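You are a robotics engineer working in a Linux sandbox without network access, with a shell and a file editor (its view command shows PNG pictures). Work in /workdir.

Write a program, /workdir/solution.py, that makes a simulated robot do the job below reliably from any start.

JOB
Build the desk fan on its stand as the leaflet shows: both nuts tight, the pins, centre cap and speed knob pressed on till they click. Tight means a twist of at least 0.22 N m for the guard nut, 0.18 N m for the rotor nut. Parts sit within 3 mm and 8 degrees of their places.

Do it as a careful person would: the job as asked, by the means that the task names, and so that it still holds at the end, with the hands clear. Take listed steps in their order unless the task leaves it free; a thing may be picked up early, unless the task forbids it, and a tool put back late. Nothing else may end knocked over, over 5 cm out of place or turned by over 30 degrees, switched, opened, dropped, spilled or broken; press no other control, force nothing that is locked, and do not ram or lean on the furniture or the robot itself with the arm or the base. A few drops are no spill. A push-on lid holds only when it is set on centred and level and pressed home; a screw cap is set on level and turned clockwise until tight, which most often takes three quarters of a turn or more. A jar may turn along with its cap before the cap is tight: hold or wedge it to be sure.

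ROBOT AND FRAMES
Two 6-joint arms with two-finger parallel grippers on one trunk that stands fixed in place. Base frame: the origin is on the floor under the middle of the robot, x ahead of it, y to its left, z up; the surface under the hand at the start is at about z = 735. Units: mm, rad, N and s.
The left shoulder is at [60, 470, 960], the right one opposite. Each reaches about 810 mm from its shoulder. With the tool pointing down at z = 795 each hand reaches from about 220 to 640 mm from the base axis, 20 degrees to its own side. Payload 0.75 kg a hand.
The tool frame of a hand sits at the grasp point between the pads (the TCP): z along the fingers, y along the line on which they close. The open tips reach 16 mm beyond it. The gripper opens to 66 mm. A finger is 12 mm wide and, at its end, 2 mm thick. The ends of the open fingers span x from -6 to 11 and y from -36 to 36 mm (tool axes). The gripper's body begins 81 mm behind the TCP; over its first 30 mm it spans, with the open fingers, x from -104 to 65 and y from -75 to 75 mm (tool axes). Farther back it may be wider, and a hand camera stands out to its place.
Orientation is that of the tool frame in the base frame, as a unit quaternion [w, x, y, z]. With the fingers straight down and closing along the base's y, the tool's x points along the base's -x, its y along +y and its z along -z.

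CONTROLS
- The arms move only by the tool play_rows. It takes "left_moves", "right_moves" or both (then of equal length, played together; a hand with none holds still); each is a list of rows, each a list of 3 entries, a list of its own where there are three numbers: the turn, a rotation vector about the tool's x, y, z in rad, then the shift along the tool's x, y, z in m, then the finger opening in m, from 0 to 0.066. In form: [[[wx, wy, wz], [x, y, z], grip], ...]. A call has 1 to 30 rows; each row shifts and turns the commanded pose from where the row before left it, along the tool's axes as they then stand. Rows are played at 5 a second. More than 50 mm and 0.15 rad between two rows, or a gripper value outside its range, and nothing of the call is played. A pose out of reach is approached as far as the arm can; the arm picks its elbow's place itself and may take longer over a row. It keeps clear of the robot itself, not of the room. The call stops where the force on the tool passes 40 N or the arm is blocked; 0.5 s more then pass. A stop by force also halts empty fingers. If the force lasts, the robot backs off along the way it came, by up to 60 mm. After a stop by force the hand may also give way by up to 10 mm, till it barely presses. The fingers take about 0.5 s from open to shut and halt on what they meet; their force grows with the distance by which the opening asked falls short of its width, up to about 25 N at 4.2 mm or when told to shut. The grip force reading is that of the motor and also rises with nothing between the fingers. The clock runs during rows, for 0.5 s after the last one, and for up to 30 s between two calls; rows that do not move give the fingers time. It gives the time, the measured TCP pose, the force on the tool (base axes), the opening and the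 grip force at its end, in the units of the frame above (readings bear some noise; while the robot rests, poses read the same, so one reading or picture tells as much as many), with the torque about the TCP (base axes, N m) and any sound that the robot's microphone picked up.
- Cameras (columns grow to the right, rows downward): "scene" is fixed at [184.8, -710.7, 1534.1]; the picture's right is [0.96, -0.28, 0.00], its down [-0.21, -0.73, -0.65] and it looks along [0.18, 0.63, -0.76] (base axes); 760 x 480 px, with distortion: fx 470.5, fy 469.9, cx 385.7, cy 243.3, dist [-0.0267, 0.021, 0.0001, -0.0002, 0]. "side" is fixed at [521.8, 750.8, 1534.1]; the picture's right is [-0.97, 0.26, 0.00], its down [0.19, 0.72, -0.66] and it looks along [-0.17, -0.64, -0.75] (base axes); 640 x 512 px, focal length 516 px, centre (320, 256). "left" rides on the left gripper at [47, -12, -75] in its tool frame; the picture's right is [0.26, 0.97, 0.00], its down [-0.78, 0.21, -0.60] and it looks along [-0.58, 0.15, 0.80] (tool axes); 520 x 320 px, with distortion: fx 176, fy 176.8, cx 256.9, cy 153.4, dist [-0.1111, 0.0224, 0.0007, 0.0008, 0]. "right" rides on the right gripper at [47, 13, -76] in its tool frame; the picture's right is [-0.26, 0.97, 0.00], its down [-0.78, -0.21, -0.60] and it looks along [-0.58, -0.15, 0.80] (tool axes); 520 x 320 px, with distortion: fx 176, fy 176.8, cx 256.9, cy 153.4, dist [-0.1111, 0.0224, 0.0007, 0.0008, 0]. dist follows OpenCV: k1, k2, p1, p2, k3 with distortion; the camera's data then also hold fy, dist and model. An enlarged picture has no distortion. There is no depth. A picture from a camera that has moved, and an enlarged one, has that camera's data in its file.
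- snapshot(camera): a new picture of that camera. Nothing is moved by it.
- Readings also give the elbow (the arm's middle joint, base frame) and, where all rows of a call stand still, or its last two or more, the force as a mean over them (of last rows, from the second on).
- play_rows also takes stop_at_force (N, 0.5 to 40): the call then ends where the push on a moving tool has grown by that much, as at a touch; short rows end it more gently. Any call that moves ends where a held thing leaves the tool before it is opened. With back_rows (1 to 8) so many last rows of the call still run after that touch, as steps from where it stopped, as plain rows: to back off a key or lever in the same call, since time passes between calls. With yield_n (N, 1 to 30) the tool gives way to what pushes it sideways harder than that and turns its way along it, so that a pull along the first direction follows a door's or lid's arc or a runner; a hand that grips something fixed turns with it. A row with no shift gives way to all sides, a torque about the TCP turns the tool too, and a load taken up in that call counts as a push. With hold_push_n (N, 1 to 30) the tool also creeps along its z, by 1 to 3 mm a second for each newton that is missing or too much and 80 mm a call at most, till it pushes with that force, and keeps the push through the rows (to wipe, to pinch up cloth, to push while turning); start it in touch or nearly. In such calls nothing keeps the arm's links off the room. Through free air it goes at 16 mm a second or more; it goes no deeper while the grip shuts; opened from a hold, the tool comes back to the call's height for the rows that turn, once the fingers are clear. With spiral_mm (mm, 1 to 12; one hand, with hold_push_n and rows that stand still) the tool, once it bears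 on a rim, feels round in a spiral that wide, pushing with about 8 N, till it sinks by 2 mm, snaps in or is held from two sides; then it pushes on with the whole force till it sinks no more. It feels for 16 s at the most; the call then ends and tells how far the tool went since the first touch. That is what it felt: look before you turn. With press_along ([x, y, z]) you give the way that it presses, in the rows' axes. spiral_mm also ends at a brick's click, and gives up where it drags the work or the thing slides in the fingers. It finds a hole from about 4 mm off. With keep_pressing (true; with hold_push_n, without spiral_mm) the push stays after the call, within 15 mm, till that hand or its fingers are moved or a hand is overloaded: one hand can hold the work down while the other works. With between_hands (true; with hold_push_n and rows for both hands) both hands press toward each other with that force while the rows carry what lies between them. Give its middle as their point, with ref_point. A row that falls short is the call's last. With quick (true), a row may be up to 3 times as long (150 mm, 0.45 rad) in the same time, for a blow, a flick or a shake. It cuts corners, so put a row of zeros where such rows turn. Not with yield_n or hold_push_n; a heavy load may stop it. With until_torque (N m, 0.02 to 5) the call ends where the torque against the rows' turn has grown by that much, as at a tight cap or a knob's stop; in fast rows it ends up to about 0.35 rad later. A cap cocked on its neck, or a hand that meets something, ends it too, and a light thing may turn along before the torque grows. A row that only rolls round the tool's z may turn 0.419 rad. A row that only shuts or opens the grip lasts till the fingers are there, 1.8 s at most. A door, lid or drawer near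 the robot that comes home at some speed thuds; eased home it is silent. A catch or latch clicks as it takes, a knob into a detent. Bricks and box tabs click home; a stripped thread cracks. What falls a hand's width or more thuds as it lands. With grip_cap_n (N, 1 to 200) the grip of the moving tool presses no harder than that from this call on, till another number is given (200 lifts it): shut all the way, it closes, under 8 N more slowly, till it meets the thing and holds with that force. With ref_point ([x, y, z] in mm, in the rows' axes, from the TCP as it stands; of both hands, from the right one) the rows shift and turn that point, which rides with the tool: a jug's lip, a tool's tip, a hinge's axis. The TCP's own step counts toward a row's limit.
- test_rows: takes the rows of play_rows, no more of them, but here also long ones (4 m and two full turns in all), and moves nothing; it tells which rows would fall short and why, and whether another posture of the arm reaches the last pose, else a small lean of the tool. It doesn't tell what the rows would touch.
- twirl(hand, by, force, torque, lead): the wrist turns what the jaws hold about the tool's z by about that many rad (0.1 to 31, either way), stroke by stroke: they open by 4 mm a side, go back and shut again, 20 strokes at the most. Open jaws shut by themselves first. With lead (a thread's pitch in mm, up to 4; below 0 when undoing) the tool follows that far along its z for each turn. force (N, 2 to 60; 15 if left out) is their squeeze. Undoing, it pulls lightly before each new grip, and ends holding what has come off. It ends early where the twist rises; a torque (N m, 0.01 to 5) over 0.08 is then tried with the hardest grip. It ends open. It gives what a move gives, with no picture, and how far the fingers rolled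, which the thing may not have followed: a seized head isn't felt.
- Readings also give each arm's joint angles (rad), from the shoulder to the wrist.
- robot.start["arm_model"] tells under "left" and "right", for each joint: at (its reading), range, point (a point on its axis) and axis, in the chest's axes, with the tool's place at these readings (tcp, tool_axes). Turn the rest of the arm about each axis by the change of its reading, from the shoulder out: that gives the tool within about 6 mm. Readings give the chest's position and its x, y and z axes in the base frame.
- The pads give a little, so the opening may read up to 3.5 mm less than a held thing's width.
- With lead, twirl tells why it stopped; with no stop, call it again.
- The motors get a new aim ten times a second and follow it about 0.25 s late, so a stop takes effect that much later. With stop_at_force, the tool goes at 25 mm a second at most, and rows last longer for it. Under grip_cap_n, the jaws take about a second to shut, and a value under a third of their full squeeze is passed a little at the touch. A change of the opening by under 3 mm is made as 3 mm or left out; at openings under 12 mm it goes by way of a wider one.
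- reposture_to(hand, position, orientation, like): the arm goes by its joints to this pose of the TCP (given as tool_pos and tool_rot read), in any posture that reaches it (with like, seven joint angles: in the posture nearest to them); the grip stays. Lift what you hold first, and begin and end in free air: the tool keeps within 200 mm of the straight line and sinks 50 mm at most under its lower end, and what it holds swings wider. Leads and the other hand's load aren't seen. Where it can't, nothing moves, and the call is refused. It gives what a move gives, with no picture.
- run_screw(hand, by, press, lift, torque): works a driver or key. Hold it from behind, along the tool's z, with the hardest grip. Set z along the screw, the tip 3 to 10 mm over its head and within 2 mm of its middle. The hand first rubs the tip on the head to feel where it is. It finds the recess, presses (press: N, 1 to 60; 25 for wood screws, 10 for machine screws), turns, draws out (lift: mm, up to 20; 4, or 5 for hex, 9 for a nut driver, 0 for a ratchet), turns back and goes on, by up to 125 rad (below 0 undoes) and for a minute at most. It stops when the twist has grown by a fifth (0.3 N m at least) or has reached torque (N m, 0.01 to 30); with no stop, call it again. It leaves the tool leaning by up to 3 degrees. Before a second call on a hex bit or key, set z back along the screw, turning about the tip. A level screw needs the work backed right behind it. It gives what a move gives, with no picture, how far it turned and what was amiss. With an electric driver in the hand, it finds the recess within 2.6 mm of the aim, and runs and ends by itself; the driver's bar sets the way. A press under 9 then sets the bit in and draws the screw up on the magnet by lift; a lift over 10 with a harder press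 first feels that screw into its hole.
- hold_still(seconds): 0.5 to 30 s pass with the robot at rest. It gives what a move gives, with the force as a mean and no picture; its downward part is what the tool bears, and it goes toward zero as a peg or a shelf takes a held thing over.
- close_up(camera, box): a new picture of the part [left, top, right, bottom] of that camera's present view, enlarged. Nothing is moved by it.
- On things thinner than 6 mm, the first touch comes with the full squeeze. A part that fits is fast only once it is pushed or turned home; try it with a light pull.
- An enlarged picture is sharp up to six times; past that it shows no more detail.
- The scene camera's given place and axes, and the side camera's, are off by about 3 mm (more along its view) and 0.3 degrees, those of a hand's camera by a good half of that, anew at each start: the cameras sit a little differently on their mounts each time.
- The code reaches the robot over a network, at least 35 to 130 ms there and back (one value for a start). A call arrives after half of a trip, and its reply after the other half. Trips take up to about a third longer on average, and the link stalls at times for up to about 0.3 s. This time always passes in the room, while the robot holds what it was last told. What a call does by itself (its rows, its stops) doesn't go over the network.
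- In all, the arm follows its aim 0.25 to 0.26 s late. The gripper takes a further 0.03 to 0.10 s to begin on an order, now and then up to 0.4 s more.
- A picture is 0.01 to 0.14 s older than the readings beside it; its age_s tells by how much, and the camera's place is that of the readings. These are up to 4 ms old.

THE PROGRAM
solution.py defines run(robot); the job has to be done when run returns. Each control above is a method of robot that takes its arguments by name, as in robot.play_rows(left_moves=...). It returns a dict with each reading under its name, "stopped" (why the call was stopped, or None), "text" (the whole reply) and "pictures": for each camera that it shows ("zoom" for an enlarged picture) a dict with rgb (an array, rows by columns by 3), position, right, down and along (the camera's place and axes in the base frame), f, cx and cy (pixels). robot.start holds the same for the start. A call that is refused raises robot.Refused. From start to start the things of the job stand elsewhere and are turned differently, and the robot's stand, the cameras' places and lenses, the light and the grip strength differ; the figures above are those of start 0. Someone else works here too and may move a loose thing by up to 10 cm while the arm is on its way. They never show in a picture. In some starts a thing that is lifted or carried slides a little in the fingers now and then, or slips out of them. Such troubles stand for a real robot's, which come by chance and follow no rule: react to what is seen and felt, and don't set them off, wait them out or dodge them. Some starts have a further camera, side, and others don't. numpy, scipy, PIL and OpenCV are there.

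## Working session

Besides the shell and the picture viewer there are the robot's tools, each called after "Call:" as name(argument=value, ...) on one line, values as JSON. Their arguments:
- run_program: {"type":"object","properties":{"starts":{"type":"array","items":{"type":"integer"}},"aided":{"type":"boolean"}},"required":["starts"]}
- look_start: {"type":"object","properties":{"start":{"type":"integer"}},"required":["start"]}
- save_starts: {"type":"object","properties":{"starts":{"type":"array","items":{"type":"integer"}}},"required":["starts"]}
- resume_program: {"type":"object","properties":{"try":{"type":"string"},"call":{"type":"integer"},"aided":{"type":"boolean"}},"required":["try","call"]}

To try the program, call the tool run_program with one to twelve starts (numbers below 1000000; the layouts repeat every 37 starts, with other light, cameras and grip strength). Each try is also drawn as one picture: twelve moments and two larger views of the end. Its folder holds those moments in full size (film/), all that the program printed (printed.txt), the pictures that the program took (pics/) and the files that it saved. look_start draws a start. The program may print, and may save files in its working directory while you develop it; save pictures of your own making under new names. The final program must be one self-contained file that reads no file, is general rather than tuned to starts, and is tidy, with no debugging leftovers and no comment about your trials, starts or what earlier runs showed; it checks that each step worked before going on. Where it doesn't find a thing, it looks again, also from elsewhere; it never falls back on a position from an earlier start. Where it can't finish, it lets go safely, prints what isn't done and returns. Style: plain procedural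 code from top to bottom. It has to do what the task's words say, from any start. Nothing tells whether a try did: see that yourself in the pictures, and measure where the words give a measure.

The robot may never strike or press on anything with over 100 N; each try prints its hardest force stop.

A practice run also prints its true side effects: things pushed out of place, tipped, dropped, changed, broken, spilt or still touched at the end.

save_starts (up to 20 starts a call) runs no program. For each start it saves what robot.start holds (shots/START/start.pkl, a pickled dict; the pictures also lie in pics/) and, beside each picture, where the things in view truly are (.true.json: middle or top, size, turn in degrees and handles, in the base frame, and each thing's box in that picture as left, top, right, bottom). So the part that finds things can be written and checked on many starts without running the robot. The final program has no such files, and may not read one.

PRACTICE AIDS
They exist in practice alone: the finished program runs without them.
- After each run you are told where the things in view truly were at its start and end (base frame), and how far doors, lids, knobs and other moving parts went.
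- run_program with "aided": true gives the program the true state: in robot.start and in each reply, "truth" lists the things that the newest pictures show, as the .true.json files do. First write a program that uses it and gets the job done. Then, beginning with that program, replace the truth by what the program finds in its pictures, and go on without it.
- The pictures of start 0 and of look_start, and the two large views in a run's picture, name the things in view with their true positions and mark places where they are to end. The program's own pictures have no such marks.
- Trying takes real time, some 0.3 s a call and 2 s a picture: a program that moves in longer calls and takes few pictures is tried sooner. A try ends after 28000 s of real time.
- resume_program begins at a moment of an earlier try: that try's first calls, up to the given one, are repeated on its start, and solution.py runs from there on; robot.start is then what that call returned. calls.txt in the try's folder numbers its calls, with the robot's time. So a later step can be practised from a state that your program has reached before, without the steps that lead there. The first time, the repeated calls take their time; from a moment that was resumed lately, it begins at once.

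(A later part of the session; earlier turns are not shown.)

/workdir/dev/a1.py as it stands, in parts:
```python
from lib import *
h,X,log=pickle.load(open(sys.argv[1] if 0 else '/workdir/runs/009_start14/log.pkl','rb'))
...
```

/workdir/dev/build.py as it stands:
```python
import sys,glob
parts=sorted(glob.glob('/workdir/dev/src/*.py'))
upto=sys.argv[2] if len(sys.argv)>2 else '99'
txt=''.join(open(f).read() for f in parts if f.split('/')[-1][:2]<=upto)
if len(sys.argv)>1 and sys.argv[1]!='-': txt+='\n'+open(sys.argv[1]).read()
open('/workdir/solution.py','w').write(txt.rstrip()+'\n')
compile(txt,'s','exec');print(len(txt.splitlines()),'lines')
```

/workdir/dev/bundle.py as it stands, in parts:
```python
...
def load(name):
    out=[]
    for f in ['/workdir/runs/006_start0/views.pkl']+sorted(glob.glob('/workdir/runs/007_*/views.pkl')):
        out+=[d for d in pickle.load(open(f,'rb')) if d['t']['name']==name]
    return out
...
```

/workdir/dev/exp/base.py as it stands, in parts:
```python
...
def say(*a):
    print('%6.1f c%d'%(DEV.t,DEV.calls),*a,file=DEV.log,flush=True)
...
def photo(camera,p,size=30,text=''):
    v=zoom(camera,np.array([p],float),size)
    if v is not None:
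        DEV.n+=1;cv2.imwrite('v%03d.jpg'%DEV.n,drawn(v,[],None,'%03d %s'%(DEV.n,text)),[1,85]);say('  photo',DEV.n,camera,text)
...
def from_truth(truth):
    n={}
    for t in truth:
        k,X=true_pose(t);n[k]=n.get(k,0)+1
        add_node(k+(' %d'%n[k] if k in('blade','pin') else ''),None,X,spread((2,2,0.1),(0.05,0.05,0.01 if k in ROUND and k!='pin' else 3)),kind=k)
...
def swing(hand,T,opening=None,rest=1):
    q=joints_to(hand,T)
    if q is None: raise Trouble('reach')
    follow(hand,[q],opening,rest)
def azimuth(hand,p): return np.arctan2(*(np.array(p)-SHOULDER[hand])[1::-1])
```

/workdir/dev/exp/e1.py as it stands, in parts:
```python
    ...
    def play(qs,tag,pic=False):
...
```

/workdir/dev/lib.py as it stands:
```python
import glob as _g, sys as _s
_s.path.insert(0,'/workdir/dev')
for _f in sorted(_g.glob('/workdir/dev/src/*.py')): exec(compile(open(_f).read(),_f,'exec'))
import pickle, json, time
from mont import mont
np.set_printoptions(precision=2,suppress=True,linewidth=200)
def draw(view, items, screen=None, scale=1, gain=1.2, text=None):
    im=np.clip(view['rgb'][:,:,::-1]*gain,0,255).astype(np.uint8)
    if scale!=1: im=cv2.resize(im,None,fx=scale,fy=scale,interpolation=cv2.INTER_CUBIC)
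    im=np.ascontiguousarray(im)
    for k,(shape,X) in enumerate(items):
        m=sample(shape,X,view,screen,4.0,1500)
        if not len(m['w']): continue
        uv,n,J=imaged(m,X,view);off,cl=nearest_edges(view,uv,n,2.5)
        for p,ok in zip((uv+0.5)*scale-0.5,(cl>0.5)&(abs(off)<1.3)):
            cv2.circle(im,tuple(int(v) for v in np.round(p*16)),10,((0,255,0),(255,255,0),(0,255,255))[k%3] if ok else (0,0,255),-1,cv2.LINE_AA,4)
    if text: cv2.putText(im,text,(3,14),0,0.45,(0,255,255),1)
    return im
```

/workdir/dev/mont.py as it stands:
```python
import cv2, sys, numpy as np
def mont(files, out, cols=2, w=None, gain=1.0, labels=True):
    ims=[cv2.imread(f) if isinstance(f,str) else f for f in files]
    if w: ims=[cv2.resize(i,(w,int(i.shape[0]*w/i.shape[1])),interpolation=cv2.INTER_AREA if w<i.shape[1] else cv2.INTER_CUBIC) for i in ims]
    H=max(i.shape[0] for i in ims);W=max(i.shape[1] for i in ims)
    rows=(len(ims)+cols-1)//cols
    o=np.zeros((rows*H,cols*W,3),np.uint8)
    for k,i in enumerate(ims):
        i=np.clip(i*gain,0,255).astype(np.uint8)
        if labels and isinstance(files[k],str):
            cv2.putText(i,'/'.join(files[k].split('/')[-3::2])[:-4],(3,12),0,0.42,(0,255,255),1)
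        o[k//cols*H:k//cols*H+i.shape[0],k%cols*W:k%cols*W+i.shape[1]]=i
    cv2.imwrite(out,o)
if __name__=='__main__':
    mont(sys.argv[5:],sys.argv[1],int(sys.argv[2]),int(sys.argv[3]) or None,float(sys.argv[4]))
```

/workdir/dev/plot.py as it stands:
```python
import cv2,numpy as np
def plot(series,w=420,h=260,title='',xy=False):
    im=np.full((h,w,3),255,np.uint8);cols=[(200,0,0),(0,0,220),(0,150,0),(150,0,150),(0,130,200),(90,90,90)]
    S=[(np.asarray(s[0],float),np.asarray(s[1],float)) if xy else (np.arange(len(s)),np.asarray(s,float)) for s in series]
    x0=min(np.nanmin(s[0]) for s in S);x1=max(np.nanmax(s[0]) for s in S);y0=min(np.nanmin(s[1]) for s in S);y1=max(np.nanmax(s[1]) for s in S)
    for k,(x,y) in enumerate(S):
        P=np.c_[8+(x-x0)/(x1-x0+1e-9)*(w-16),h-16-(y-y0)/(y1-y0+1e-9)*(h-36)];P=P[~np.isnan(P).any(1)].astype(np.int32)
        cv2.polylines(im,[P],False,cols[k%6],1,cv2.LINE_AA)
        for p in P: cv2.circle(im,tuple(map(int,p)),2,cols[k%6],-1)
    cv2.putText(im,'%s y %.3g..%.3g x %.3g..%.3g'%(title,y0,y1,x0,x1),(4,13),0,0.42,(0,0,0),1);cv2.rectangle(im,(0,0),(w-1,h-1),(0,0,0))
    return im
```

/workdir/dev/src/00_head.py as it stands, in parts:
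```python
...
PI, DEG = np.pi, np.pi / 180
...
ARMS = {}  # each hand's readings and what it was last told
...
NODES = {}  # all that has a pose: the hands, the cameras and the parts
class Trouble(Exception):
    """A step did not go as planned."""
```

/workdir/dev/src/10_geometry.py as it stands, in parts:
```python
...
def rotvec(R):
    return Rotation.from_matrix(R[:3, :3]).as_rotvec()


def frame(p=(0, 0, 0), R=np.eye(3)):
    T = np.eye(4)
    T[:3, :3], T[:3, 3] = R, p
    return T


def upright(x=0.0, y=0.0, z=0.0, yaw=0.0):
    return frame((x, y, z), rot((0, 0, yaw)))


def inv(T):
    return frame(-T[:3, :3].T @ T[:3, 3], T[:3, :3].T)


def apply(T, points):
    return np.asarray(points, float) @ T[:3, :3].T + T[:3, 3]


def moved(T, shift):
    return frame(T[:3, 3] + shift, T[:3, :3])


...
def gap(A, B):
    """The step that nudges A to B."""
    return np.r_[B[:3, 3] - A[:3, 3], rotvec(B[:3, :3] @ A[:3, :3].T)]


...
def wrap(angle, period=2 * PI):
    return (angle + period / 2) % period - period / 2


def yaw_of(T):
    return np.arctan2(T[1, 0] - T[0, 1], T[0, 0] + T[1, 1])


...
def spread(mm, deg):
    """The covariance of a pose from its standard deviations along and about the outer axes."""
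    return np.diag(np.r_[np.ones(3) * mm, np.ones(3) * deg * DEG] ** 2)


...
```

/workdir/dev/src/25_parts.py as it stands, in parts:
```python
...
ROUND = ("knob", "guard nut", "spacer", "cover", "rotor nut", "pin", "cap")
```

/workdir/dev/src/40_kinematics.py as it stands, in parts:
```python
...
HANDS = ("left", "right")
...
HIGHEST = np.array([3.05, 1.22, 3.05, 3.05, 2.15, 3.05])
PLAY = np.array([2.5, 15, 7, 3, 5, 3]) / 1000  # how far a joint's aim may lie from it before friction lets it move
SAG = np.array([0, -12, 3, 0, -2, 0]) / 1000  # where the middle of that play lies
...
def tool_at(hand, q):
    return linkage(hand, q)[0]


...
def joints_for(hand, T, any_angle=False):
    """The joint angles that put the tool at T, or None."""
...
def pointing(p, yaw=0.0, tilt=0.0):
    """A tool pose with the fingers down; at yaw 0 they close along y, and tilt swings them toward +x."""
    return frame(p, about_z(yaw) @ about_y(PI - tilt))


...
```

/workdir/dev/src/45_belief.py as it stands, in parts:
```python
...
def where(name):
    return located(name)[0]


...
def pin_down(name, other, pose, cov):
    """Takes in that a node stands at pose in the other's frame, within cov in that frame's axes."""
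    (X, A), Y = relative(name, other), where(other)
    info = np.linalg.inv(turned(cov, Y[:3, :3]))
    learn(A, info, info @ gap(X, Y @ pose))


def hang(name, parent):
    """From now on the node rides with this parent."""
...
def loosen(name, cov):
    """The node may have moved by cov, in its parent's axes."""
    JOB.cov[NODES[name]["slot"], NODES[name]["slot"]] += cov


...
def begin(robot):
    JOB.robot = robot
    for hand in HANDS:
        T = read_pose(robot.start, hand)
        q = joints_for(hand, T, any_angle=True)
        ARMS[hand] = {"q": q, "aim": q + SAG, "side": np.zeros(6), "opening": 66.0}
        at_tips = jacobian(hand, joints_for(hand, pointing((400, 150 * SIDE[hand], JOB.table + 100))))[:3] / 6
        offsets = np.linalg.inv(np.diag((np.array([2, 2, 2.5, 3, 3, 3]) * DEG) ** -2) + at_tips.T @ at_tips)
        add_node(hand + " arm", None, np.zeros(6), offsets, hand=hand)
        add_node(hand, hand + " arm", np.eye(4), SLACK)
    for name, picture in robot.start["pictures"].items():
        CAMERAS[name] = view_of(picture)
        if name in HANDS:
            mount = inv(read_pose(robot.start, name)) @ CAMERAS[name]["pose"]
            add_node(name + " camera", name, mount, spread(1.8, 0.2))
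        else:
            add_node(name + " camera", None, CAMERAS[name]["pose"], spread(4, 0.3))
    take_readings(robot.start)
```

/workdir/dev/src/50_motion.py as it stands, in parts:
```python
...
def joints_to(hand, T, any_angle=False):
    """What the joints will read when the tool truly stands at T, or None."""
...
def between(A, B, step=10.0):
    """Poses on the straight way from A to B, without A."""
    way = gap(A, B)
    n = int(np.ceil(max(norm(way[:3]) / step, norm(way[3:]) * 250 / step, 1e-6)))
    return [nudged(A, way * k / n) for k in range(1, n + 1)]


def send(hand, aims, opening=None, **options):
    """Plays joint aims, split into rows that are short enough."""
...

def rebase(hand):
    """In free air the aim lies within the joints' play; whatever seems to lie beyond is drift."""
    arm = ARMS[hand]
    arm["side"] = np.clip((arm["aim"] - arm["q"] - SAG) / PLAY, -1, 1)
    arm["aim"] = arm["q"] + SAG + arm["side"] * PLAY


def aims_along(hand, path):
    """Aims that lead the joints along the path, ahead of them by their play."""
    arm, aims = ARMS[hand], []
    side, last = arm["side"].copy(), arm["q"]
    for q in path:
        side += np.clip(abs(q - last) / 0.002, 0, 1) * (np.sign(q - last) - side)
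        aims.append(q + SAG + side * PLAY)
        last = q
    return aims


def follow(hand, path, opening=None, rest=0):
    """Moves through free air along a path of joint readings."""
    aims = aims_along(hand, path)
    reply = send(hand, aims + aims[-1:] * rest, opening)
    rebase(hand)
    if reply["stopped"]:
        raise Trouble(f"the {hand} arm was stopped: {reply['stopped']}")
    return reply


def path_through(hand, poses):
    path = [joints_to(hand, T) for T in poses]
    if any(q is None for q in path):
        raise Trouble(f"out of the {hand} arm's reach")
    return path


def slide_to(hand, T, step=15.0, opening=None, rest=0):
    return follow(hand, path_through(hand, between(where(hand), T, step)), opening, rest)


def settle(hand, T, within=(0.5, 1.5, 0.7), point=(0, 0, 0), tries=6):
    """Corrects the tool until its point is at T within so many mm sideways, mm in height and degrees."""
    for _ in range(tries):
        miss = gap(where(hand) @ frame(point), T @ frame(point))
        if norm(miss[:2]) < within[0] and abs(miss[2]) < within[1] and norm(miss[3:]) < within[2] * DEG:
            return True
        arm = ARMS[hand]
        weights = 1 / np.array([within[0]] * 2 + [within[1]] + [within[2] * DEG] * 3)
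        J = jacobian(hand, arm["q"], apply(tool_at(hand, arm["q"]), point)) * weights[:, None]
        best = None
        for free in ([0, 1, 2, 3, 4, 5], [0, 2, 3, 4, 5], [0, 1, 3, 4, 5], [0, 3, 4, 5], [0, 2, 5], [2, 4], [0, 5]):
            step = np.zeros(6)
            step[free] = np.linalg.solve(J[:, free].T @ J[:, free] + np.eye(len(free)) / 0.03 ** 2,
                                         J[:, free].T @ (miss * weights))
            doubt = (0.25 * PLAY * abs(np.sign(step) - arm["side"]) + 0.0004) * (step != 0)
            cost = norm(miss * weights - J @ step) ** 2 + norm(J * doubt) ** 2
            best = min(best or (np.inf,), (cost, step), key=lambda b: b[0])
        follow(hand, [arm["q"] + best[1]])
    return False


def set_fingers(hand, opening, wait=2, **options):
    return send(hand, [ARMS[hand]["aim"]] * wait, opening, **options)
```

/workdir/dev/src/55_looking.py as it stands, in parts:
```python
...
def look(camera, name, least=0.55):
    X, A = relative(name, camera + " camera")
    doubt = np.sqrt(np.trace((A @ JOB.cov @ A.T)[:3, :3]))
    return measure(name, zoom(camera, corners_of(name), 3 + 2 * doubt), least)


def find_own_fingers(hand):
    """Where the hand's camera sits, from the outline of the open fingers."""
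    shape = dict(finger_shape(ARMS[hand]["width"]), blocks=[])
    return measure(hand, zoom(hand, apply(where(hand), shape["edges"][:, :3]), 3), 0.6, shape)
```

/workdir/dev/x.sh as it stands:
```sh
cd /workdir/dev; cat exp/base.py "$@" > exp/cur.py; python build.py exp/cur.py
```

```bash
cd /workdir; cat $(ls -d runs/*_start14 | tail -1)/log.txt | cut -c1-170
```

```text
   0.0 c1   see 001 left left m1.00 n124 s2  [ 0.5 -1.2  2.3] [ 0.   0.1 -0.1]
   0.0 c1 left [ 47.07 -12.17 -74.46]
   0.0 c2   see 002 right right m1.00 n120 s0  [ 0.1  0.7 -0.8] [-0.   0.   0.1]
   0.0 c2 right [ 48.55  11.88 -76.49]
  11.2 c7 left rear guard miss [-2.8  0.2  1.5]
  11.2 c8   see 003 left rear guard m0.95 n663 s1  [0.  5.9 0. ] [2.4 0.1 0.9]
  19.1 c17   settle False 9 [ 1.2  -0.84  6.89] [ 0.06 -0.18  0.73]
  26.7 c26   settle False 9 [-1.97  2.11 -4.48] [ 0.19 -0.48  2.16]
  26.7 c27   see 004 left rear guard m0.96 n662 s0  [ 0.2  0.3 -0.2] [ 0.1  0.  -0. ]
  31.8 c30 left spacer miss [-1.79  0.18 -0.26]
  31.8 c31   see 005 left spacer m0.95 n186 s1  [-0.   2.6 -0. ] [ 0.  -0.1  1.5]
  39.5 c40   settle False 9 [-1.37 -1.49 -2.77] [-0.22  0.01 -1.13]
  47.1 c49   settle False 9 [ 0.51  0.73 -0.42] [0.42 1.1  0.53]
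  47.1 c50   see 006 left spacer m0.96 n191 s1  [ 0.4  0.3 -0.2] [ 0.  -0.  -0.7]
  52.4 c53 left cover miss [1.78 0.69 0.78]
  52.4 c54   see 007 left cover m0.96 n223 s0  [-0.7 -0.6  0.3] [ 0.   0.  -0.6]
  59.9 c63   settle False 9 [0.58 1.21 1.02] [-0.76  0.19  0.51]
  67.4 c72   settle False 9 [-0.09 -0.37  1.13] [0.11 0.27 3.17]
  67.4 c73   see 008 left cover m0.96 n268 s1  [0.1 0.  0.4] [0. 0. 4.]
  72.9 c76 left guard nut miss [0.49 0.73 1.54]
  72.9 c77   see 009 left guard nut m0.92 n313 s1  [ 1.2  2.  -1. ] [-0.   0.1  0.5]
  80.7 c86   settle False 9 [-0.56 -0.43  0.8 ] [ 0.28 -1.86 -1.74]
  85.2 c91   settle True 5 [-0.41 -0.91  0.22] [-0.24  0.31  0.11]
  85.2 c92   see 010 left guard nut m0.89 n375 s0  [-0.2 -0.1  0. ] [-0.1  0.   2.6]
  89.8 c95 left rotor nut miss [ 0.11 -1.42  0.42]
  89.8 c96   see 011 left rotor nut m0.74 n179 s2  [ 0.4  1.9 -0.4] [0.1 0.2 4.7]
  92.8 c99   settle True 3 [ 0.7  -0.92  1.5 ] [ 0.23 -0.04  0.51]
  97.0 c104   settle True 5 [-0.64  1.66 -2.26] [-0.02 -0.13  0.77]
  97.0 c105   see 012 left rotor nut m0.76 n189 s1  [ 0.2  0.4 -0.3] [ 0.1  0.1 -1.4]
  97.0 c105 left offsets [-0.48 -0.48  0.85  2.14 -1.66 -2.12] [ 47.12 -12.16 -74.46]
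 107.3 c110 right stand miss [-1.52  2.04  4.9 ]
 107.3 c111   see 013 right stand m0.94 n532 s1  [-4.9 12.3  1.7] [2.6 0.8 0.1]
 110.5 c114   settle True 3 [-1.87  1.82 -0.03] [-0.25  0.23 -0.22]
 118.1 c123   settle False 9 [ 1.54 -0.31  1.33] [ 0.6  -0.23  1.74]
 118.1 c124   see 014 right stand m0.90 n700 s2  [0.7 0.7 0.3] [ 0.2 -0.2 -0.1]
 123.4 c127 right blade 3 miss [-1.8  -1.23 -3.05]
 123.4 c128   see 015 right blade 3 m0.87 n297 s5  [-2.5 -2.2  2.2] [-0.2 -0.1 -0.2]
 131.1 c137   settle False 9 [-0.86 -0.3  -3.5 ] [ 0.01 -0.35  1.92]
 138.4 c146   settle False 9 [ 0.3  -0.37  1.47] [ 0.27 -0.38  1.39]
 138.4 c147   see 016 right blade 3 m0.87 n389 s2  [-0.5 -0.4  1.2] [-0.2 -0.1 -0.1]
 143.7 c150 right blade 4 miss [-2.27  0.49 -2.4 ]
 143.7 c151   see 017 right blade 4 m0.94 n299 s2  [ 2.8  1.6 -1. ] [-0.1  0.1 -0.2]
 151.4 c160   settle False 9 [-0.82 -0.14 -0.08] [ 0.01  0.77 -1.82]
 159.2 c169   settle False 9 [0.48 0.44 4.15] [-0.35 -0.25  0.64]
 159.2 c170   see 018 right blade 4 m0.92 n338 s1  [ 0.2  0.1 -0.4] [-0.1  0.1  0.1]
 164.7 c173 right pin 1 miss [ 0.66 -0.49 -0.54]
 164.7 c174   see 019 right pin 1 m0.80 n107 s1  [-1.2 -2.7 -0.4] [-0.3  0.1 -1.2]
 166.5 c176   settle True 2 [ 0.43 -0.11  0.57] [0.23 0.06 0.87]
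 174.0 c185   settle False 9 [1.48 0.16 1.2 ] [-0.66 -0.82  0.84]
 174.0 c186   see 020 right pin 1 m0.82 n108 s1  [ 0.1  0.3 -0.4] [ 0.2 -0.3  0.1]
 179.7 c189 right pin 2 miss [-1.62 -0.48  1.42]
 179.7 c190   see 021 right pin 2 m0.81 n109 s2  [-2.1  2.   1.1] [ 0.1  0.  -0.3]
 180.8 c191   settle True 1 [-0.02  0.18 -0.77] [-0.07  0.14 -0.77]
 188.4 c200   settle False 9 [0.8  0.68 2.27] [-0.25  0.89 -1.33]
 188.4 c201   see 022 right pin 2 m0.77 n111 s0  [ 0.  -0.1  0.7] [ 0. -0. -0.]
 192.9 c204 right pin 3 miss [ 0.94 -1.97 -0.2 ]
 192.9 c205   see 023 right pin 3 m0.79 n105 s1  [-1.5  1.1  0.8] [-0.6 -2.5 -0.2]
 200.5 c214   settle False 9 [0.39 0.96 3.42] [-0.08 -0.1   0.25]
 202.3 c216   settle True 2 [-0.75 -0.22 -0.79] [0.2  0.19 0.01]
 202.3 c217   see 024 right pin 3 m0.80 n110 s0  [-0.1 -0.2  0.4] [-0.6 -2.5 -0.1]
 207.5 c220 right pin 4 miss [ 1.85 -0.2   1.96]
 207.5 c221   see 025 right pin 4 m0.92 n106 s1  [ 1.2 -0.7 -0.1] [-0.   0.4  0.3]
 210.4 c224   settle True 3 [2.72 0.62 1.44] [-0.03  0.38  0.87]
 217.9 c233   settle False 9 [-2.54  1.03  0.12] [0.5  0.32 1.58]
 217.9 c234   see 026 right pin 4 m0.91 n113 s1  [-0.1  0.  -0.2] [-0.1  0.3 -0.1]
 217.9 c234 right offsets [ 0.47  0.7  -0.79 -2.19  1.28  0.35] [ 48.57  11.92 -76.28]
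 221.5 c237   see 027 scene stand m0.89 n625 s2  [ 0.9  8.4 -3.2] [0.2 0.  0.4]
 221.5 c238   see 028 scene rear guard m0.92 n733 s1  [-2.1  1.3 -1.2] [-0.  -0.   0.2]
 221.5 c239   see 029 scene spacer m0.97 n66 s3  [ 1.1 -1.2 -1.2] [-0.  -0.1 -0.5]
 221.5 c240   see 030 scene hub m0.00 n0 s0 BAD [0. 0. 0.] [0. 0. 0.]
 221.5 c241   see 031 scene blade 1 m0.00 n0 s0 BAD [0. 0. 0.] [0. 0. 0.]
 221.5 c242   see 032 scene blade 2 m0.98 n245 s2  [0.5 3.3 0.1] [-0.   0.   0.2]
 221.5 c243   see 033 scene blade 3 m0.88 n246 s2  [-1.7  0.  -0.9] [-0.1  0.  -0.1]
 221.5 c244   see 034 scene blade 4 m0.99 n313 s3  [ 2.2  3.9 -3.4] [-0.   0.  -0.1]
 221.5 c245   see 035 scene cover m0.96 n116 s1  [ 0.6  0.8 -0. ] [ 0.   0.  -0.2]
 221.5 c246   see 036 scene front guard m0.85 n676 s1  [-0.6 -2.  -0.9] [-0.   0.  -0.2]
 221.5 c247   see 037 scene guard nut m0.99 n172 s1  [ 0.1 -1.  -0.1] [-0.  -0.   1.4]
 221.5 c248   see 038 scene rotor nut m0.93 n73 s0  [-0.1 -1.2  0.5] [ 0.  -0.   0.5]
 221.5 c249   see 039 scene pin 1 m0.82 n58 s1  [-0.8  0.7  0.6] [ 0.1 -0.2  0.2]
 221.5 c250   see 040 scene pin 2 m0.00 n0 s0 BAD [0. 0. 0.] [0. 0. 0.]
 221.5 c251   see 041 scene pin 3 m0.00 n0 s0 BAD [0. 0. 0.] [0. 0. 0.]
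 221.5 c252   see 042 scene pin 4 m0.83 n45 s1  [-0.6 -0.2 -0.3] [-0. -0. -0.]
 221.5 c252 stand [ 0.13 -0.88 -0.  ] [ 0.03 -0.    0.2 ]
 221.5 c252 rear guard [ 1.1  -2.17  0.01] [ 0.01  0.01 -0.32]
 221.5 c252 spacer [ 1.34 -1.21 -0.01] [-0. -0. -0.]
 221.5 c252 hub [0. 0. 0.] [0. 0. 0.]
 221.5 c252 blade 1 [0. 0. 0.] [0. 0. 0.]
 221.5 c252 blade 2 [0.72 2.66 0.01] [-0.   0.   0.1]
 221.5 c252 blade 3 [-5.11 -2.37  0.01] [-0.01 -0.01  0.1 ]
 221.5 c252 blade 4 [2.21 1.86 0.  ] [0.   0.   0.25]
 221.5 c252 cover [ 1.54 -0.99  0.02] [ 0.01 -0.    0.  ]
 221.5 c252 front guard [-0.72 -2.43 -0.01] [-0.    0.   -0.22]
 221.5 c252 guard nut [ 1.2  -0.51 -0.02] [-0.  0.  0.]
 221.5 c252 rotor nut [ 1.34 -0.33 -0.01] [0.   0.01 0.  ]
 221.5 c252 pin 1 [-2.08 -0.99 -0.  ] [-0.01 -0.01 -0.64]
 221.5 c252 pin 2 [-2.25  0.68  0.01] [-0.   -0.   -0.27]
 221.5 c252 pin 3 [-1.72  0.21  0.01] [ 0.   -0.   -0.35]
 221.5 c252 pin 4 [-0.27 -0.59 -0.01] [-0.01  0.01  0.16]
 221.5 c252 end; real 157
```

```bash
cd /workdir/dev; cat > exp/e4.py <<'E'
def main(robot):
    begin(robot);h='right';L=[]
    swing('left',pointing([250,500,1000]))
    T0=pointing([400,-120,1080-60],0.8);q0=joints_for(h,T0)
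    D=np.array([1,0.6,-1,1,1,-1.])
    for tag,step,n,k,rest in (('a',0.004,40,1,0),('b',0.010,24,1,0),('c',0.010,24,1,2),('d',0.010,24,4,0),('e',0.0015,40,1,0)):
        for s in (1,-1):
            follow(h,[q0-s*D*step*n/2-s*D*0.04,q0-s*D*step*n/2])
            for i in range(n):
                a=ARMS[h]['aim'];r=send(h,[a+s*D*step*(j+1)/k for j in range(k)]+[a+s*D*step]*rest)
                L.append((tag,s,ARMS[h]['aim'].copy(),ARMS[h]['q'].copy(),np.r_[r['right_force'],r['right_torque']]))
    pickle.dump(L,open('L.pkl','wb'))
E
./x.sh exp/e4.py
```

```text
971 lines
```

Call:
run_program(starts=[17], aided=true)

```text
start 17: the program ran to its end; ended at 300 s after 315 calls; force stops 0; side effects: none; picture: runs/012_start17/film.png
truly, at the start (base frame, mm): fan stand middle [443.0, 54.0, 818.0], turned 12.0 degrees; rear guard middle [550.0, 307.0, 757.0], turned -160.0 degrees; brass spacer middle [578.0, 1.0, 740.0], turned -30.0 degrees; rotor hub middle [290.0, 406.0, 744.0], turned -130.0 degrees; fan blade middle [299.0, 125.0, 748.0], turned 15.0 degrees; fan blade middle [271.0, -80.0, 748.0], turned 171.0 degrees; fan blade middle [280.0, 12.0, 748.0], turned 154.0 degrees; fan blade middle [278.0, -256.0, 748.0], turned 142.0 degrees; hub cover middle [384.0, 364.0, 742.0], turned -76.0 degrees; front guard middle [529.0, -203.0, 768.0], turned -149.0 degrees; guard nut middle [381.0, 230.0, 741.0], turned -102.0 degrees; rotor nut middle [432.0, 545.0, 745.0], turned 143.0 degrees; guard pin middle [532.0, -358.0, 742.0], turned -42.0 degrees; guard pin middle [293.0, -169.0, 742.0], turned -131.0 degrees; guard pin middle [226.0, -331.0, 742.0], turned 124.0 degrees; guard pin middle [230.0, -393.0, 742.0], turned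 116.0 degrees
truly, at the end (base frame, mm): fan stand middle [443.0, 54.0, 818.0], turned 12.0 degrees; rear guard middle [550.0, 307.0, 757.0], turned -160.0 degrees; brass spacer middle [578.0, 1.0, 740.0], turned -30.0 degrees; rotor hub middle [290.0, 406.0, 744.0], turned -130.0 degrees; fan blade middle [299.0, 125.0, 748.0], turned 15.0 degrees; fan blade middle [271.0, -80.0, 748.0], turned 171.0 degrees; fan blade middle [280.0, 12.0, 748.0], turned 154.0 degrees; fan blade middle [278.0, -256.0, 748.0], turned 142.0 degrees; hub cover middle [384.0, 364.0, 742.0], turned -76.0 degrees; front guard middle [529.0, -203.0, 768.0], turned -149.0 degrees; guard nut middle [381.0, 230.0, 741.0], turned -102.0 degrees; rotor nut middle [432.0, 545.0, 745.0], turned 143.0 degrees; guard pin middle [532.0, -358.0, 742.0], turned -42.0 degrees; guard pin middle [293.0, -169.0, 742.0], turned -131.0 degrees; guard pin middle [226.0, -331.0, 742.0], turned 124.0 degrees; guard pin middle [230.0, -393.0, 742.0], turned 116.0 degrees
```

```bash
cd /workdir/dev; cat > a2.py <<'E'
from lib import *
from plot import plot
L=pickle.load(open(sorted(_g.glob('/workdir/runs/*/L.pkl'))[-1],'rb'));ims=[]
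for tag in 'abcde':
    P=[];E=[]
    for s in (1,-1):
        M=[l for l in L if l[0]==tag and l[1]==s][2:]
        e=np.array([gap(tool_at('right',l[2]),tool_at('right',l[3])) for l in M])*[1,1,1,1000,1000,1000];d=np.array([l[2]-l[3] for l in M])*1000
        t=np.c_[np.ones(len(e)),np.arange(len(e))];r=e-t@np.linalg.lstsq(t,e,rcond=None)[0];rd=d-t@np.linalg.lstsq(t,d,rcond=None)[0]
        print(tag,s,'mean c-q',d.mean(0).round(1),'sd',rd.std(0).round(1),'cart sd',r.std(0),'ac',((r[1:]*r[:-1]).mean(0)/r.var(0)).round(1));E.append(e)
    e=np.concatenate(E);ims+=[plot(list(e[:,:3].T),title=tag,w=380,h=200),plot(list(e[:,3:].T),title=tag,w=380,h=200)]
mont(ims[::2]+ims[1::2],'/workdir/view/a.png',5)
E
sed -i 's/^from lib import \*/from lib import *\nimport glob as _g/' a2.py; python a2.py
```

```text
a 1 mean c-q [ 5.3 -0.  -0.7 -1.5 -1.8 -2.1] sd [1.6 2.5 4.  1.6 3.7 2.7] cart sd [0.51 0.51 0.44 2.36 1.8  2.22] ac [ 0.6  0.7  0.6 -0.2  0.1 -0.5]
a -1 mean c-q [ -3.1 -19.9   4.4  -4.4  -4.    2.7] sd [1.5 1.9 3.7 2.2 3.7 2.8] cart sd [0.5  0.42 0.37 2.72 2.16 2.47] ac [ 0.5  0.2  0.4  0.   0.  -0.3]
b 1 mean c-q [ 1.2 -1.6  7.7  2.2 -4.5 -4.2] sd [1.2 2.9 4.6 2.1 4.  2.1] cart sd [0.34 0.32 0.42 2.18 2.41 1.79] ac [-0.   0.1  0.3 -0.2 -0.5 -0.3]
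b -1 mean c-q [ -1.4 -16.8  -5.8  -4.3   2.3   0.7] sd [1.3 2.  2.9 1.9 2.1 1.7] cart sd [0.59 0.39 0.36 1.96 1.62 1.53] ac [ 0.2  0.   0.1 -0.1  0.1 -0.1]
c 1 mean c-q [ 1.7 -0.2  3.7  4.6 -3.2 -6.5] sd [1.4 3.1 5.6 2.  4.5 2.6] cart sd [0.42 0.52 0.38 2.51 2.17 2.31] ac [-0.4  0.3  0.3 -0.6 -0.3 -0. ]
c -1 mean c-q [ -0.2 -14.7  -8.4  -1.5   3.8   0.5] sd [1.6 3.1 5.6 2.4 5.1 3. ] cart sd [0.47 0.46 0.46 2.42 2.85 2.41] ac [ 0.2  0.2  0.4  0.2  0.1 -0.1]
d 1 mean c-q [  5.2  -5.5  15.6   6.6 -12.7   2.3] sd [1.  2.5 4.6 1.9 3.9 2.4] cart sd [0.4  0.54 0.54 1.89 2.31 1.84] ac [ 0.  -0.1  0.3 -0.3  0.  -0.1]
d -1 mean c-q [ -1.5 -22.9   8.7  -2.9  -2.9   2.9] sd [1.4 2.2 3.9 2.2 3.6 1.8] cart sd [0.37 0.38 0.42 2.13 2.22 1.77] ac [ 0.1 -0.   0.3 -0.5  0.3 -0.1]
e 1 mean c-q [ 3.7  5.1 -5.7 -0.6  2.1  0.7] sd [1.2 2.2 3.2 1.5 3.5 1.7] cart sd [0.46 0.42 0.34 2.2  2.18 1.7 ] ac [0.3 0.3 0.7 0.3 0.4 0.2]
e -1 mean c-q [ -6.5 -17.4  -1.4  -1.    1.4  -2.6] sd [1.6 2.1 4.  2.6 3.5 2.6] cart sd [0.67 0.61 0.62 2.21 2.4  2.52] ac [0.4 0.6 0.7 0.2 0.1 0.4]
```

View /workdir/view/a.png

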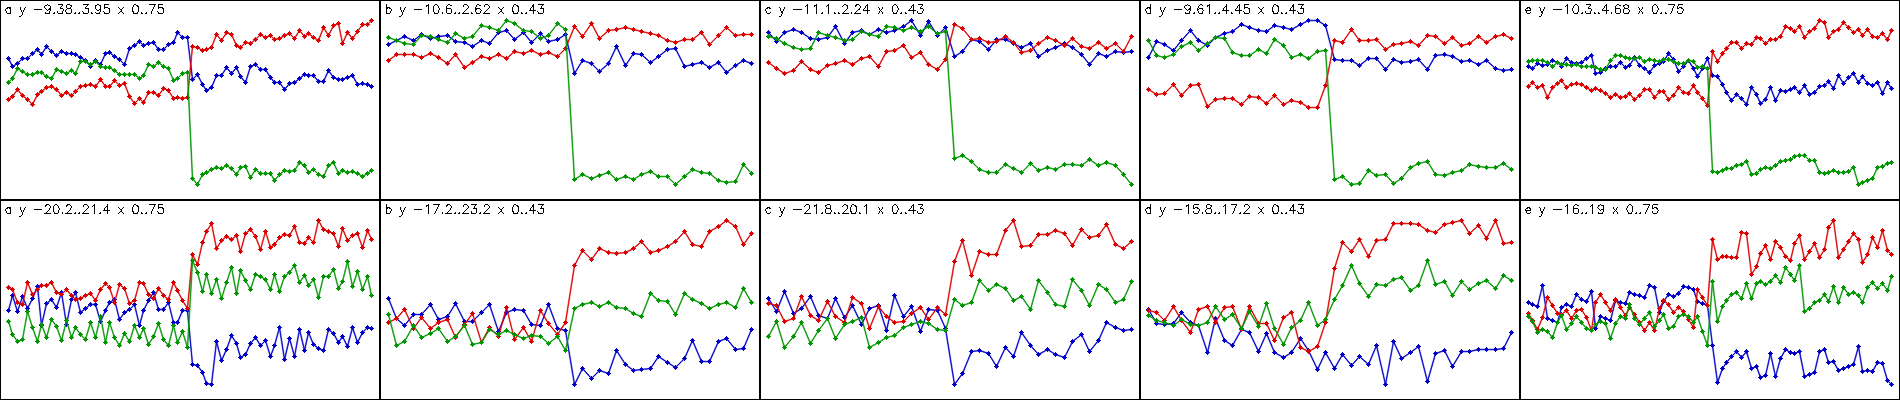

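```bash
cd /workdir/dev; python - <<'E'
s=open('src/40_kinematics.py').read()
s=s.replace("PLAY = np.array([2.5, 15, 7, 3, 5, 3]) / 1000 ","PLAY = np.array([2, 10, 4, 2.5, 2.5, 2]) / 1000 ")
open('src/40_kinematics.py','w').write(s)
s=open('src/45_belief.py').read()
s=s.replace('"side": np.zeros(6), "opening": 66.0}','"side": np.zeros(6), "play": PLAY.copy(), "opening": 66.0}')
open('src/45_belief.py','w').write(s)
s=open('src/50_motion.py').read()
a=s.index("def rebase");b=s.index("def path_through")
s=s[:a]+'''def rebase(hand):
    """In free air the aim lies within the joints' play; whatever seems to lie beyond is drift."""
    arm = ARMS[hand]
    arm["side"] = np.clip((arm["aim"] - arm["q"] - SAG) / arm["play"], -1, 1)
    arm["aim"] = arm["q"] + SAG + arm["side"] * arm["play"]


def lead(hand, path, opening=None, rest=0, **options):
    """Leads the joints along a path of readings, with aims that are ahead of it by their play."""
    arm, aims = ARMS[hand], []
    for last, q in zip([arm["q"]] + path, path):
        arm["side"] = arm["side"] + np.clip(abs(q - last) / 0.002, 0, 1) * (np.sign(q - last) - arm["side"])
        aims.append(q + SAG + arm["side"] * arm["play"])
    return send(hand, aims + aims[-1:] * rest, opening, **options)


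def follow(hand, path, opening=None, rest=0):
    """Moves through free air, and learns the joints' play from short moves that reverse them."""
    arm = ARMS[hand]
    start, side = arm["q"], arm["side"]
    reply = lead(hand, path, opening, rest)
    if norm(path[-1] - start) < 0.2:
        arm["play"] = np.clip(arm["play"] + 0.06 * (path[-1] - arm["q"]) * (arm["side"] - side), PLAY / 2, PLAY * 2)
    rebase(hand)
    if reply["stopped"]:
        raise Trouble(f"the {hand} arm was stopped: {reply['stopped']}")
    return reply


'''+s[b:]
s=s.replace("""doubt = (0.25 * PLAY * abs(np.sign(step) - arm["side"]) + 0.0004) * (step != 0)""","""doubt = (0.2 * PLAY * abs(np.sign(step) - arm["side"]) + 0.0004) * (step != 0)""")
s=s.replace("""follow(hand, [arm["q"] + best[1]])""","""follow(hand, [arm["q"] + 0.8 * best[1]])""").replace("within=(0.5, 1.5, 0.7)","within=(0.7, 1.5, 0.8)")
open('src/50_motion.py','w').write(s)
E
cat > exp/lib1.py <<'E'
TIP=np.array([3.0,0,15.0])
def tips(p,yaw,tilt=0.0): return pointing(p,yaw,tilt)@frame(-TIP)
def up(T,dz): return moved(T,[0,0,dz])
def state(h,tag=''):
    a=ARMS[h];say(tag,'tip',apply(where(h),TIP),'w',a['width'],'F',a['force'],'pre',gap(tool_at(h,a['q']),tool_at(h,a['aim']-SAG))[:3],'play',a['play']*1000)
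def travel(h,T,z=990,opening=None):
    U=where(h);V=T.copy()
    path=[]
    if U[2,3]<z:
        for P in between(U,up(U,z-U[2,3]),30):
            q=joints_to(h,P)
            if q is not None: path.append(q)
    down=[joints_to(h,P) for P in between(up(V,max(z-V[2,3],1)),V,30)]
    first=joints_to(h,up(V,max(z-V[2,3],1)))
    follow(h,path+[q for q in [first]+down if q is not None],opening,1)
def pick(h,name,grasp,opening,cap=200,lift=30):
    travel(h,grasp()@frame((0,0,-30)),opening=opening);look(h,name)
    slide_to(h,grasp()@frame((0,0,-8)),rest=1);look(h,name);ok=settle(h,grasp()@frame((0,0,-8)),(1,2,1),TIP)
    slide_to(h,grasp(),4);ok=settle(h,grasp(),(1,1,1),TIP);state(h,'at grasp %s'%ok)
    before=where(name);r=set_fingers(h,0,4,grip_cap_n=cap);state(h,'closed gf %.1f'%r[h+'_gripper_force'])
    hang(name,h);loosen(name,spread((1.5,1.5,1),(2,3,2)));G=NODES[name]['pose'].copy();look(h,name);say('shift',gap(G,NODES[name]['pose'])*[1,1,1,57,57,57])
    if lift:
        slide_to(h,up(where(h),lift),8,rest=1);state(h,'lifted');loosen(name,spread((1,1,1),(3,3,2)));look(h,name);look('scene',name);say('shift',gap(G,NODES[name]['pose'])*[1,1,1,57,57,57],'in hand',NODES[name]['pose'][:3,3])
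def tool_for(h,name,X):
    """tool pose that puts the held part at X"""
    G=NODES[name]['pose']
    if NODES[name]['kind'] in ROUND:
        pass
    return X@inv(G)
def rel(name,other='stand'):
    g=inv(where(other))@where(name);return '%s rel %s %s'%(name,g[:3,3],rotvec(g)/DEG)
def push_to(h,T,step=3,rest=0,**kw):
    return lead(h,path_through(h,between(where(h),T,step)),rest=rest,**kw)
def relax(h):
    ARMS[h]['side']=np.zeros(6);send(h,[ARMS[h]['q']+SAG])
def resync(h):
    ARMS[h]['side']=np.zeros(6);ARMS[h]['aim']=ARMS[h]['q']+SAG
def release(h,name,parent='stand',extra=8):
    relax(h);set_fingers(h,min(66,ARMS[h]['width']+extra),2);hang(name,parent);state(h,'released')
E
cat > exp/e5.py <<'E'
def main(robot):
    begin(robot);from_truth(robot.start['truth']);h='left'
    for k in HANDS: find_own_fingers(k)
    swing('right',pointing([250,-500,1000]))
    S=lambda z,yaw=0: where('stand')@upright(0,0,z,yaw)
    # stand by the collar, closing along the stand's y
    yaw=azimuth(h,S(0)[:3,3]);yaw+=wrap(yaw_of(S(0))-yaw,PI)
    pick(h,'stand',lambda:tips(S(100.5)[:3,3],yaw),50,lift=0)
    T=where(h)
    for dz in (5,10,20,30):
        push_to(h,up(T,dz),rest=3);state(h,'lift %d'%dz);loosen('stand',spread(3,3));look(h,'stand');look('scene','stand');say(rel('stand',None));photo('scene',S(60)[:3,3],140)
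    push_to(h,moved(T,[60,0,30]),10,rest=2);state(h,'carry');loosen('stand',spread(3,3));look(h,'stand');look('scene','stand');say(rel('stand',None))
    push_to(h,moved(T,[60,0,0]),5,rest=2);state(h,'down');release(h,'stand',None,15)
    loosen('stand',spread(3,3));pin_down('stand',None,upright(*where('stand')[:2,3],735,yaw_of(where('stand'))),spread((50,50,0.1),(0.05,0.05,50)))
    slide_to(h,up(where(h),80));look(h,'stand');say(rel('stand',None))
    # rear guard by the rim
    n='rear guard';X=where(n);a=azimuth(h,X[:3,3]);k=np.round((a+PI-yaw_of(X))/(PI/2))*PI/2
    def g():
        X=where(n)@upright(yaw=k);p=apply(X,(89,0,33));y=yaw_of(X)+PI/2;return tips(p,a+wrap(y-a,PI))
    pick(h,n,g,24)
    photo('scene',where(n)[:3,3],130);photo('side',where(n)[:3,3],130)
    slide_to(h,up(where(h),60),8,rest=4);loosen(n,spread((1,1,1),(3,3,2)));look(h,n);look('scene',n);say(rel(n,h));photo('scene',where(n)[:3,3],130)
E
./x.sh exp/lib1.py exp/e5.py
```

```text
1021 lines
```

Call:
run_program(starts=[13], aided=true)

```text
start 13: the program ran to its end; ended at 63 s after 65 calls; force stops 0; side effects: df rear is still touched; picture: runs/013_start13/film.png
truly, at the start (base frame, mm): fan stand middle [358.0, 96.0, 818.0], turned 87.0 degrees; rear guard middle [538.0, 321.0, 757.0], turned -102.0 degrees; brass spacer middle [498.0, -29.0, 740.0], turned -123.0 degrees; rotor hub middle [345.0, 282.0, 744.0], turned -91.0 degrees; fan blade middle [342.0, -193.0, 748.0], turned 2.0 degrees; fan blade middle [626.0, 114.0, 748.0], turned -40.0 degrees; fan blade middle [623.0, 26.0, 748.0], turned -11.0 degrees; fan blade middle [535.0, 103.0, 748.0], turned 125.0 degrees; hub cover middle [499.0, 492.0, 742.0], turned 29.0 degrees; front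 guard middle [528.0, -160.0, 768.0], turned -93.0 degrees; guard nut middle [362.0, 497.0, 741.0], turned -154.0 degrees; rotor nut middle [282.0, 585.0, 745.0], turned 39.0 degrees; guard pin middle [338.0, -75.0, 742.0], turned -160.0 degrees; guard pin middle [281.0, -96.0, 742.0], turned 105.0 degrees; guard pin middle [400.0, -19.0, 742.0], turned 93.0 degrees; guard pin middle [558.0, -335.0, 742.0], turned 126.0 degrees
truly, at the end (base frame, mm): fan stand middle [418.0, 95.0, 818.0], turned 86.0 degrees; rear guard middle [535.0, 323.0, 843.0], turned -102.0 degrees; brass spacer middle [498.0, -29.0, 740.0], turned -123.0 degrees; rotor hub middle [345.0, 282.0, 744.0], turned -91.0 degrees; fan blade middle [342.0, -193.0, 748.0], turned 2.0 degrees; fan blade middle [626.0, 114.0, 748.0], turned -40.0 degrees; fan blade middle [623.0, 26.0, 748.0], turned -11.0 degrees; fan blade middle [546.0, 101.0, 748.0], turned 110.0 degrees; hub cover middle [499.0, 492.0, 742.0], turned 29.0 degrees; front guard middle [528.0, -160.0, 768.0], turned -93.0 degrees; guard nut middle [362.0, 497.0, 741.0], turned -154.0 degrees; rotor nut middle [282.0, 585.0, 745.0], turned 39.0 degrees; guard pin middle [338.0, -75.0, 742.0], turned -160.0 degrees; guard pin middle [281.0, -96.0, 742.0], turned 105.0 degrees; guard pin middle [400.0, -19.0, 742.0], turned 93.0 degrees; guard pin middle [558.0, -335.0, 742.0], turned 126.0 degrees
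```

```bash
cd /workdir; cat > dev/L <<'E'
#!/bin/bash
# L start [run]: path of newest run folder
ls -d /workdir/runs/${2}*_start$1 | tail -1
E
cat > dev/V <<'E'
#!/bin/bash
# V start cols width n...  montage of v pictures of the newest run
d=$(/workdir/dev/L $1 $RUN); c=$2; w=$3; shift 3; f=""; for n in "$@"; do f="$f $d/v$(printf %03d $((10#$n))).jpg"; done
python /workdir/dev/mont.py /workdir/view/a.png $c $w 1.0 $f
E
chmod +x dev/L dev/V; sed -i "s/if labels and isinstance(files\[k\],str):/if labels and isinstance(files[k],str) and files[k][-3:]!='jpg':/" dev/mont.py; cat $(dev/L 13)/log.txt | cut -c1-220
```

```text
   0.0 c1   see 001 left left m1.00 n121 s2  [-0.3 -0.8  0.1] [ 0.1  0.1 -0.3]
   0.0 c2   see 002 right right m1.00 n121 s1  [-1.5 -0.9 -0.5] [-0.1  0.1  0. ]
   8.7 c5   see 003 left stand m0.89 n482 s2  [ 9.  12.1 -1.8] [ 3.1 -1.4 -4.2]
  10.2 c7   see 004 left stand m0.81 n573 s4  [-0.5  0.8 -0.3] [0.2 0.1 0.1]
  20.0 c18 at grasp True tip [323.46  97.97 835.81] w 50.1 F [-3.1  5.5  1.4] pre [ 0.78 -0.02 -1.57] play [ 2.14 11.27  3.55  1.91  1.71  2.41]
  21.6 c19 closed gf 27.2 tip [323.76  97.87 835.81] w 31.2 F [-3.4  4.4  3. ] pre [ 0.48  0.08 -1.57] play [ 2.14 11.27  3.55  1.91  1.71  2.41]
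  21.6 c20   see 005 left stand m0.82 n489 s0  [-0.   0.3 -0.2] [ 0.2  0.  -0.1]
  21.6 c20 shift [ 0.34 -0.04  0.2   0.06  0.17  0.06]
  23.5 c21 lift 5 tip [322.28  99.23 836.73] w 31.2 F [ -3.1   4.4 -11.3] pre [ 3.02 -2.54 10.23] play [ 2.14 11.27  3.55  1.91  1.71  2.41]
  23.5 c22   see 006 left stand m0.81 n448 s0  [ 0.2 -0.9 -0.1] [-0.5 -0.1 -0. ]
  23.5 c23   see 007 scene stand m0.87 n727 s2  [-3.8 -5.9  2.5] [-0.5  0.2  1.9]
  23.5 c23 stand rel [321.48  99.09 735.64] [ 0.33  0.36 87.2 ]
  23.5 c24   photo 8 scene 
  26.3 c25 lift 10 tip [321.9  100.56 837.37] w 31.2 F [  0.   -0.2 -11.8] pre [ 3.65 -3.53 14.63] play [ 2.14 11.27  3.55  1.91  1.71  2.41]
  26.3 c26   see 009 left stand m0.82 n453 s0  [-0.  0. -0.] [ 0. -0.  0.]
  26.3 c27   see 010 scene stand m0.87 n751 s1  [ 0.2 -0.1  0.3] [-0.1  0.1 -0.1]
  26.3 c27 stand rel [321.29 101.33 736.44] [ 0.69  0.12 85.51]
  26.3 c28   photo 11 scene 
  29.6 c29 lift 20 tip [320.6  102.11 840.81] w 31.2 F [  1.3  -1.2 -16.3] pre [ 4.55 -4.91 21.21] play [ 2.14 11.27  3.55  1.91  1.71  2.41]
  29.6 c30   see 012 left stand m0.80 n453 s0  [-0.1 -0.4 -0. ] [-0.2 -0.  -0.1]
  29.6 c31   see 013 scene stand m0.84 n749 s1  [-0.1  0.4  0.6] [-0.2 -0.   0.2]
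  29.6 c31 stand rel [318.81 103.88 740.03] [ 1.58  0.21 85.35]
  29.6 c32   photo 14 scene 
  33.4 c33 lift 30 tip [320.37 101.98 848.27] w 31.2 F [  1.9  -0.9 -16.3] pre [ 4.56 -4.7  23.79] play [ 2.14 11.27  3.55  1.91  1.71  2.41]
  33.4 c34   see 015 left stand m0.81 n451 s0  [-0.1  0.  -0.1] [ 0.1  0.1 -0.1]
  33.4 c35   see 016 scene stand m0.85 n751 s0  [-0.1  0.8  0.8] [-0.1 -0.   0.1]
  33.4 c35 stand rel [318.08 104.18 747.53] [ 2.    0.25 85.27]
  33.4 c36   photo 17 scene 
  36.6 c37 carry tip [379.8  100.21 854.09] w 31.2 F [-8.   8.8 -9.5] pre [ 4.5  -0.98  7.22] play [ 2.14 11.27  3.55  1.91  1.71  2.41]
  36.6 c38   see 018 left stand m0.83 n446 s0  [ 0.1  0.  -0.2] [ 0.1 -0.  -0. ]
  36.6 c39   see 019 scene stand m0.84 n756 s4  [-0.9  2.7 -0.1] [-0.   0.1  0.2]
  36.6 c39 stand rel [378.7  101.68 751.74] [ 1.36  0.47 85.18]
  39.0 c40 down tip [384.44  96.74 835.76] w 31.2 F [ 2.3 -4.4 11.2] pre [-1.08  3.62 -6.36] play [ 2.14 11.27  3.55  1.91  1.71  2.41]
  41.1 c42 released tip [384.13  96.21 835.88] w 46.2 F [-4.8  5.5 -0.8] pre [ 0.3  0.5 -0.1] play [ 2.14 11.27  3.55  1.91  1.71  2.41]
  43.0 c44   see 020 left stand m0.84 n650 s0  [-0.3 -0.1 -0.6] [-0.   0.1 -0.2]
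  43.0 c44 stand rel [383.63  95.62 735.  ] [ 0.    0.   85.56]
  47.3 c46   see 021 left rear guard m0.92 n661 s4  [ 0.7 -2.5  2.4] [-0.1 -0.1  0.2]
  48.9 c48   see 022 left rear guard m0.94 n629 s2  [-0.2  0.4  1.1] [-0. -0.  0.]
  54.6 c54 at grasp True tip [451.73 337.77 767.91] w 24.3 F [ 2.7 -0.9  3.3] pre [-3.27  0.42 -4.66] play [ 1.7  11.25  4.57  1.91  2.32  2.4 ]
  56.2 c55 closed gf 27.1 tip [451.04 338.3  767.02] w 3.6 F [ 2.6 -1.   3.3] pre [-2.57 -0.08 -3.76] play [ 1.7  11.25  4.57  1.91  2.32  2.4 ]
  56.2 c56   see 023 left rear guard m0.97 n582 s0  [-0.1  0.4  0.8] [-0.  -0.3  0.1]
  56.2 c56 shift [ 0.34 -0.14 -0.74 -0.32  0.04 -0.07]
  58.2 c57 lifted tip [448.34 338.93 793.46] w 3.6 F [ 0.9 -0.5 -6.1] pre [ 3.08 -1.54  6.07] play [ 1.7  11.35  6.19  1.91  3.45  2.4 ]
  58.2 c58   see 024 left rear guard m0.96 n591 s0  [-0.2  0.  -0.6] [ 0.   0.4 -0.1]
  58.2 c59   see 025 scene rear guard m0.96 n736 s2  [ 1.1  1.3 -0.9] [ 0.2  0.  -0.1]
  58.2 c59 shift [ 0.33 -0.39 -0.1   0.08  0.09  0.07] in hand [ 3.13 89.11 46.75]
  58.2 c60   photo 26 scene 
  58.2 c61   photo 27 side 
  62.2 c63   see 028 left rear guard m0.94 n593 s0  [-0.2 -0.  -0.3] [-0.   0.2  0. ]
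  62.2 c64   see 029 scene rear guard m0.94 n745 s1  [ 0.5  0.5 -0.1] [ 0.1 -0.1  0. ]
  62.2 c64 rear guard rel [ 3.08 88.95 47.1 ] [  -0.01 -179.93   -0.28]
  62.2 c65   photo 30 scene 
  62.2 c65 end; real 62
```

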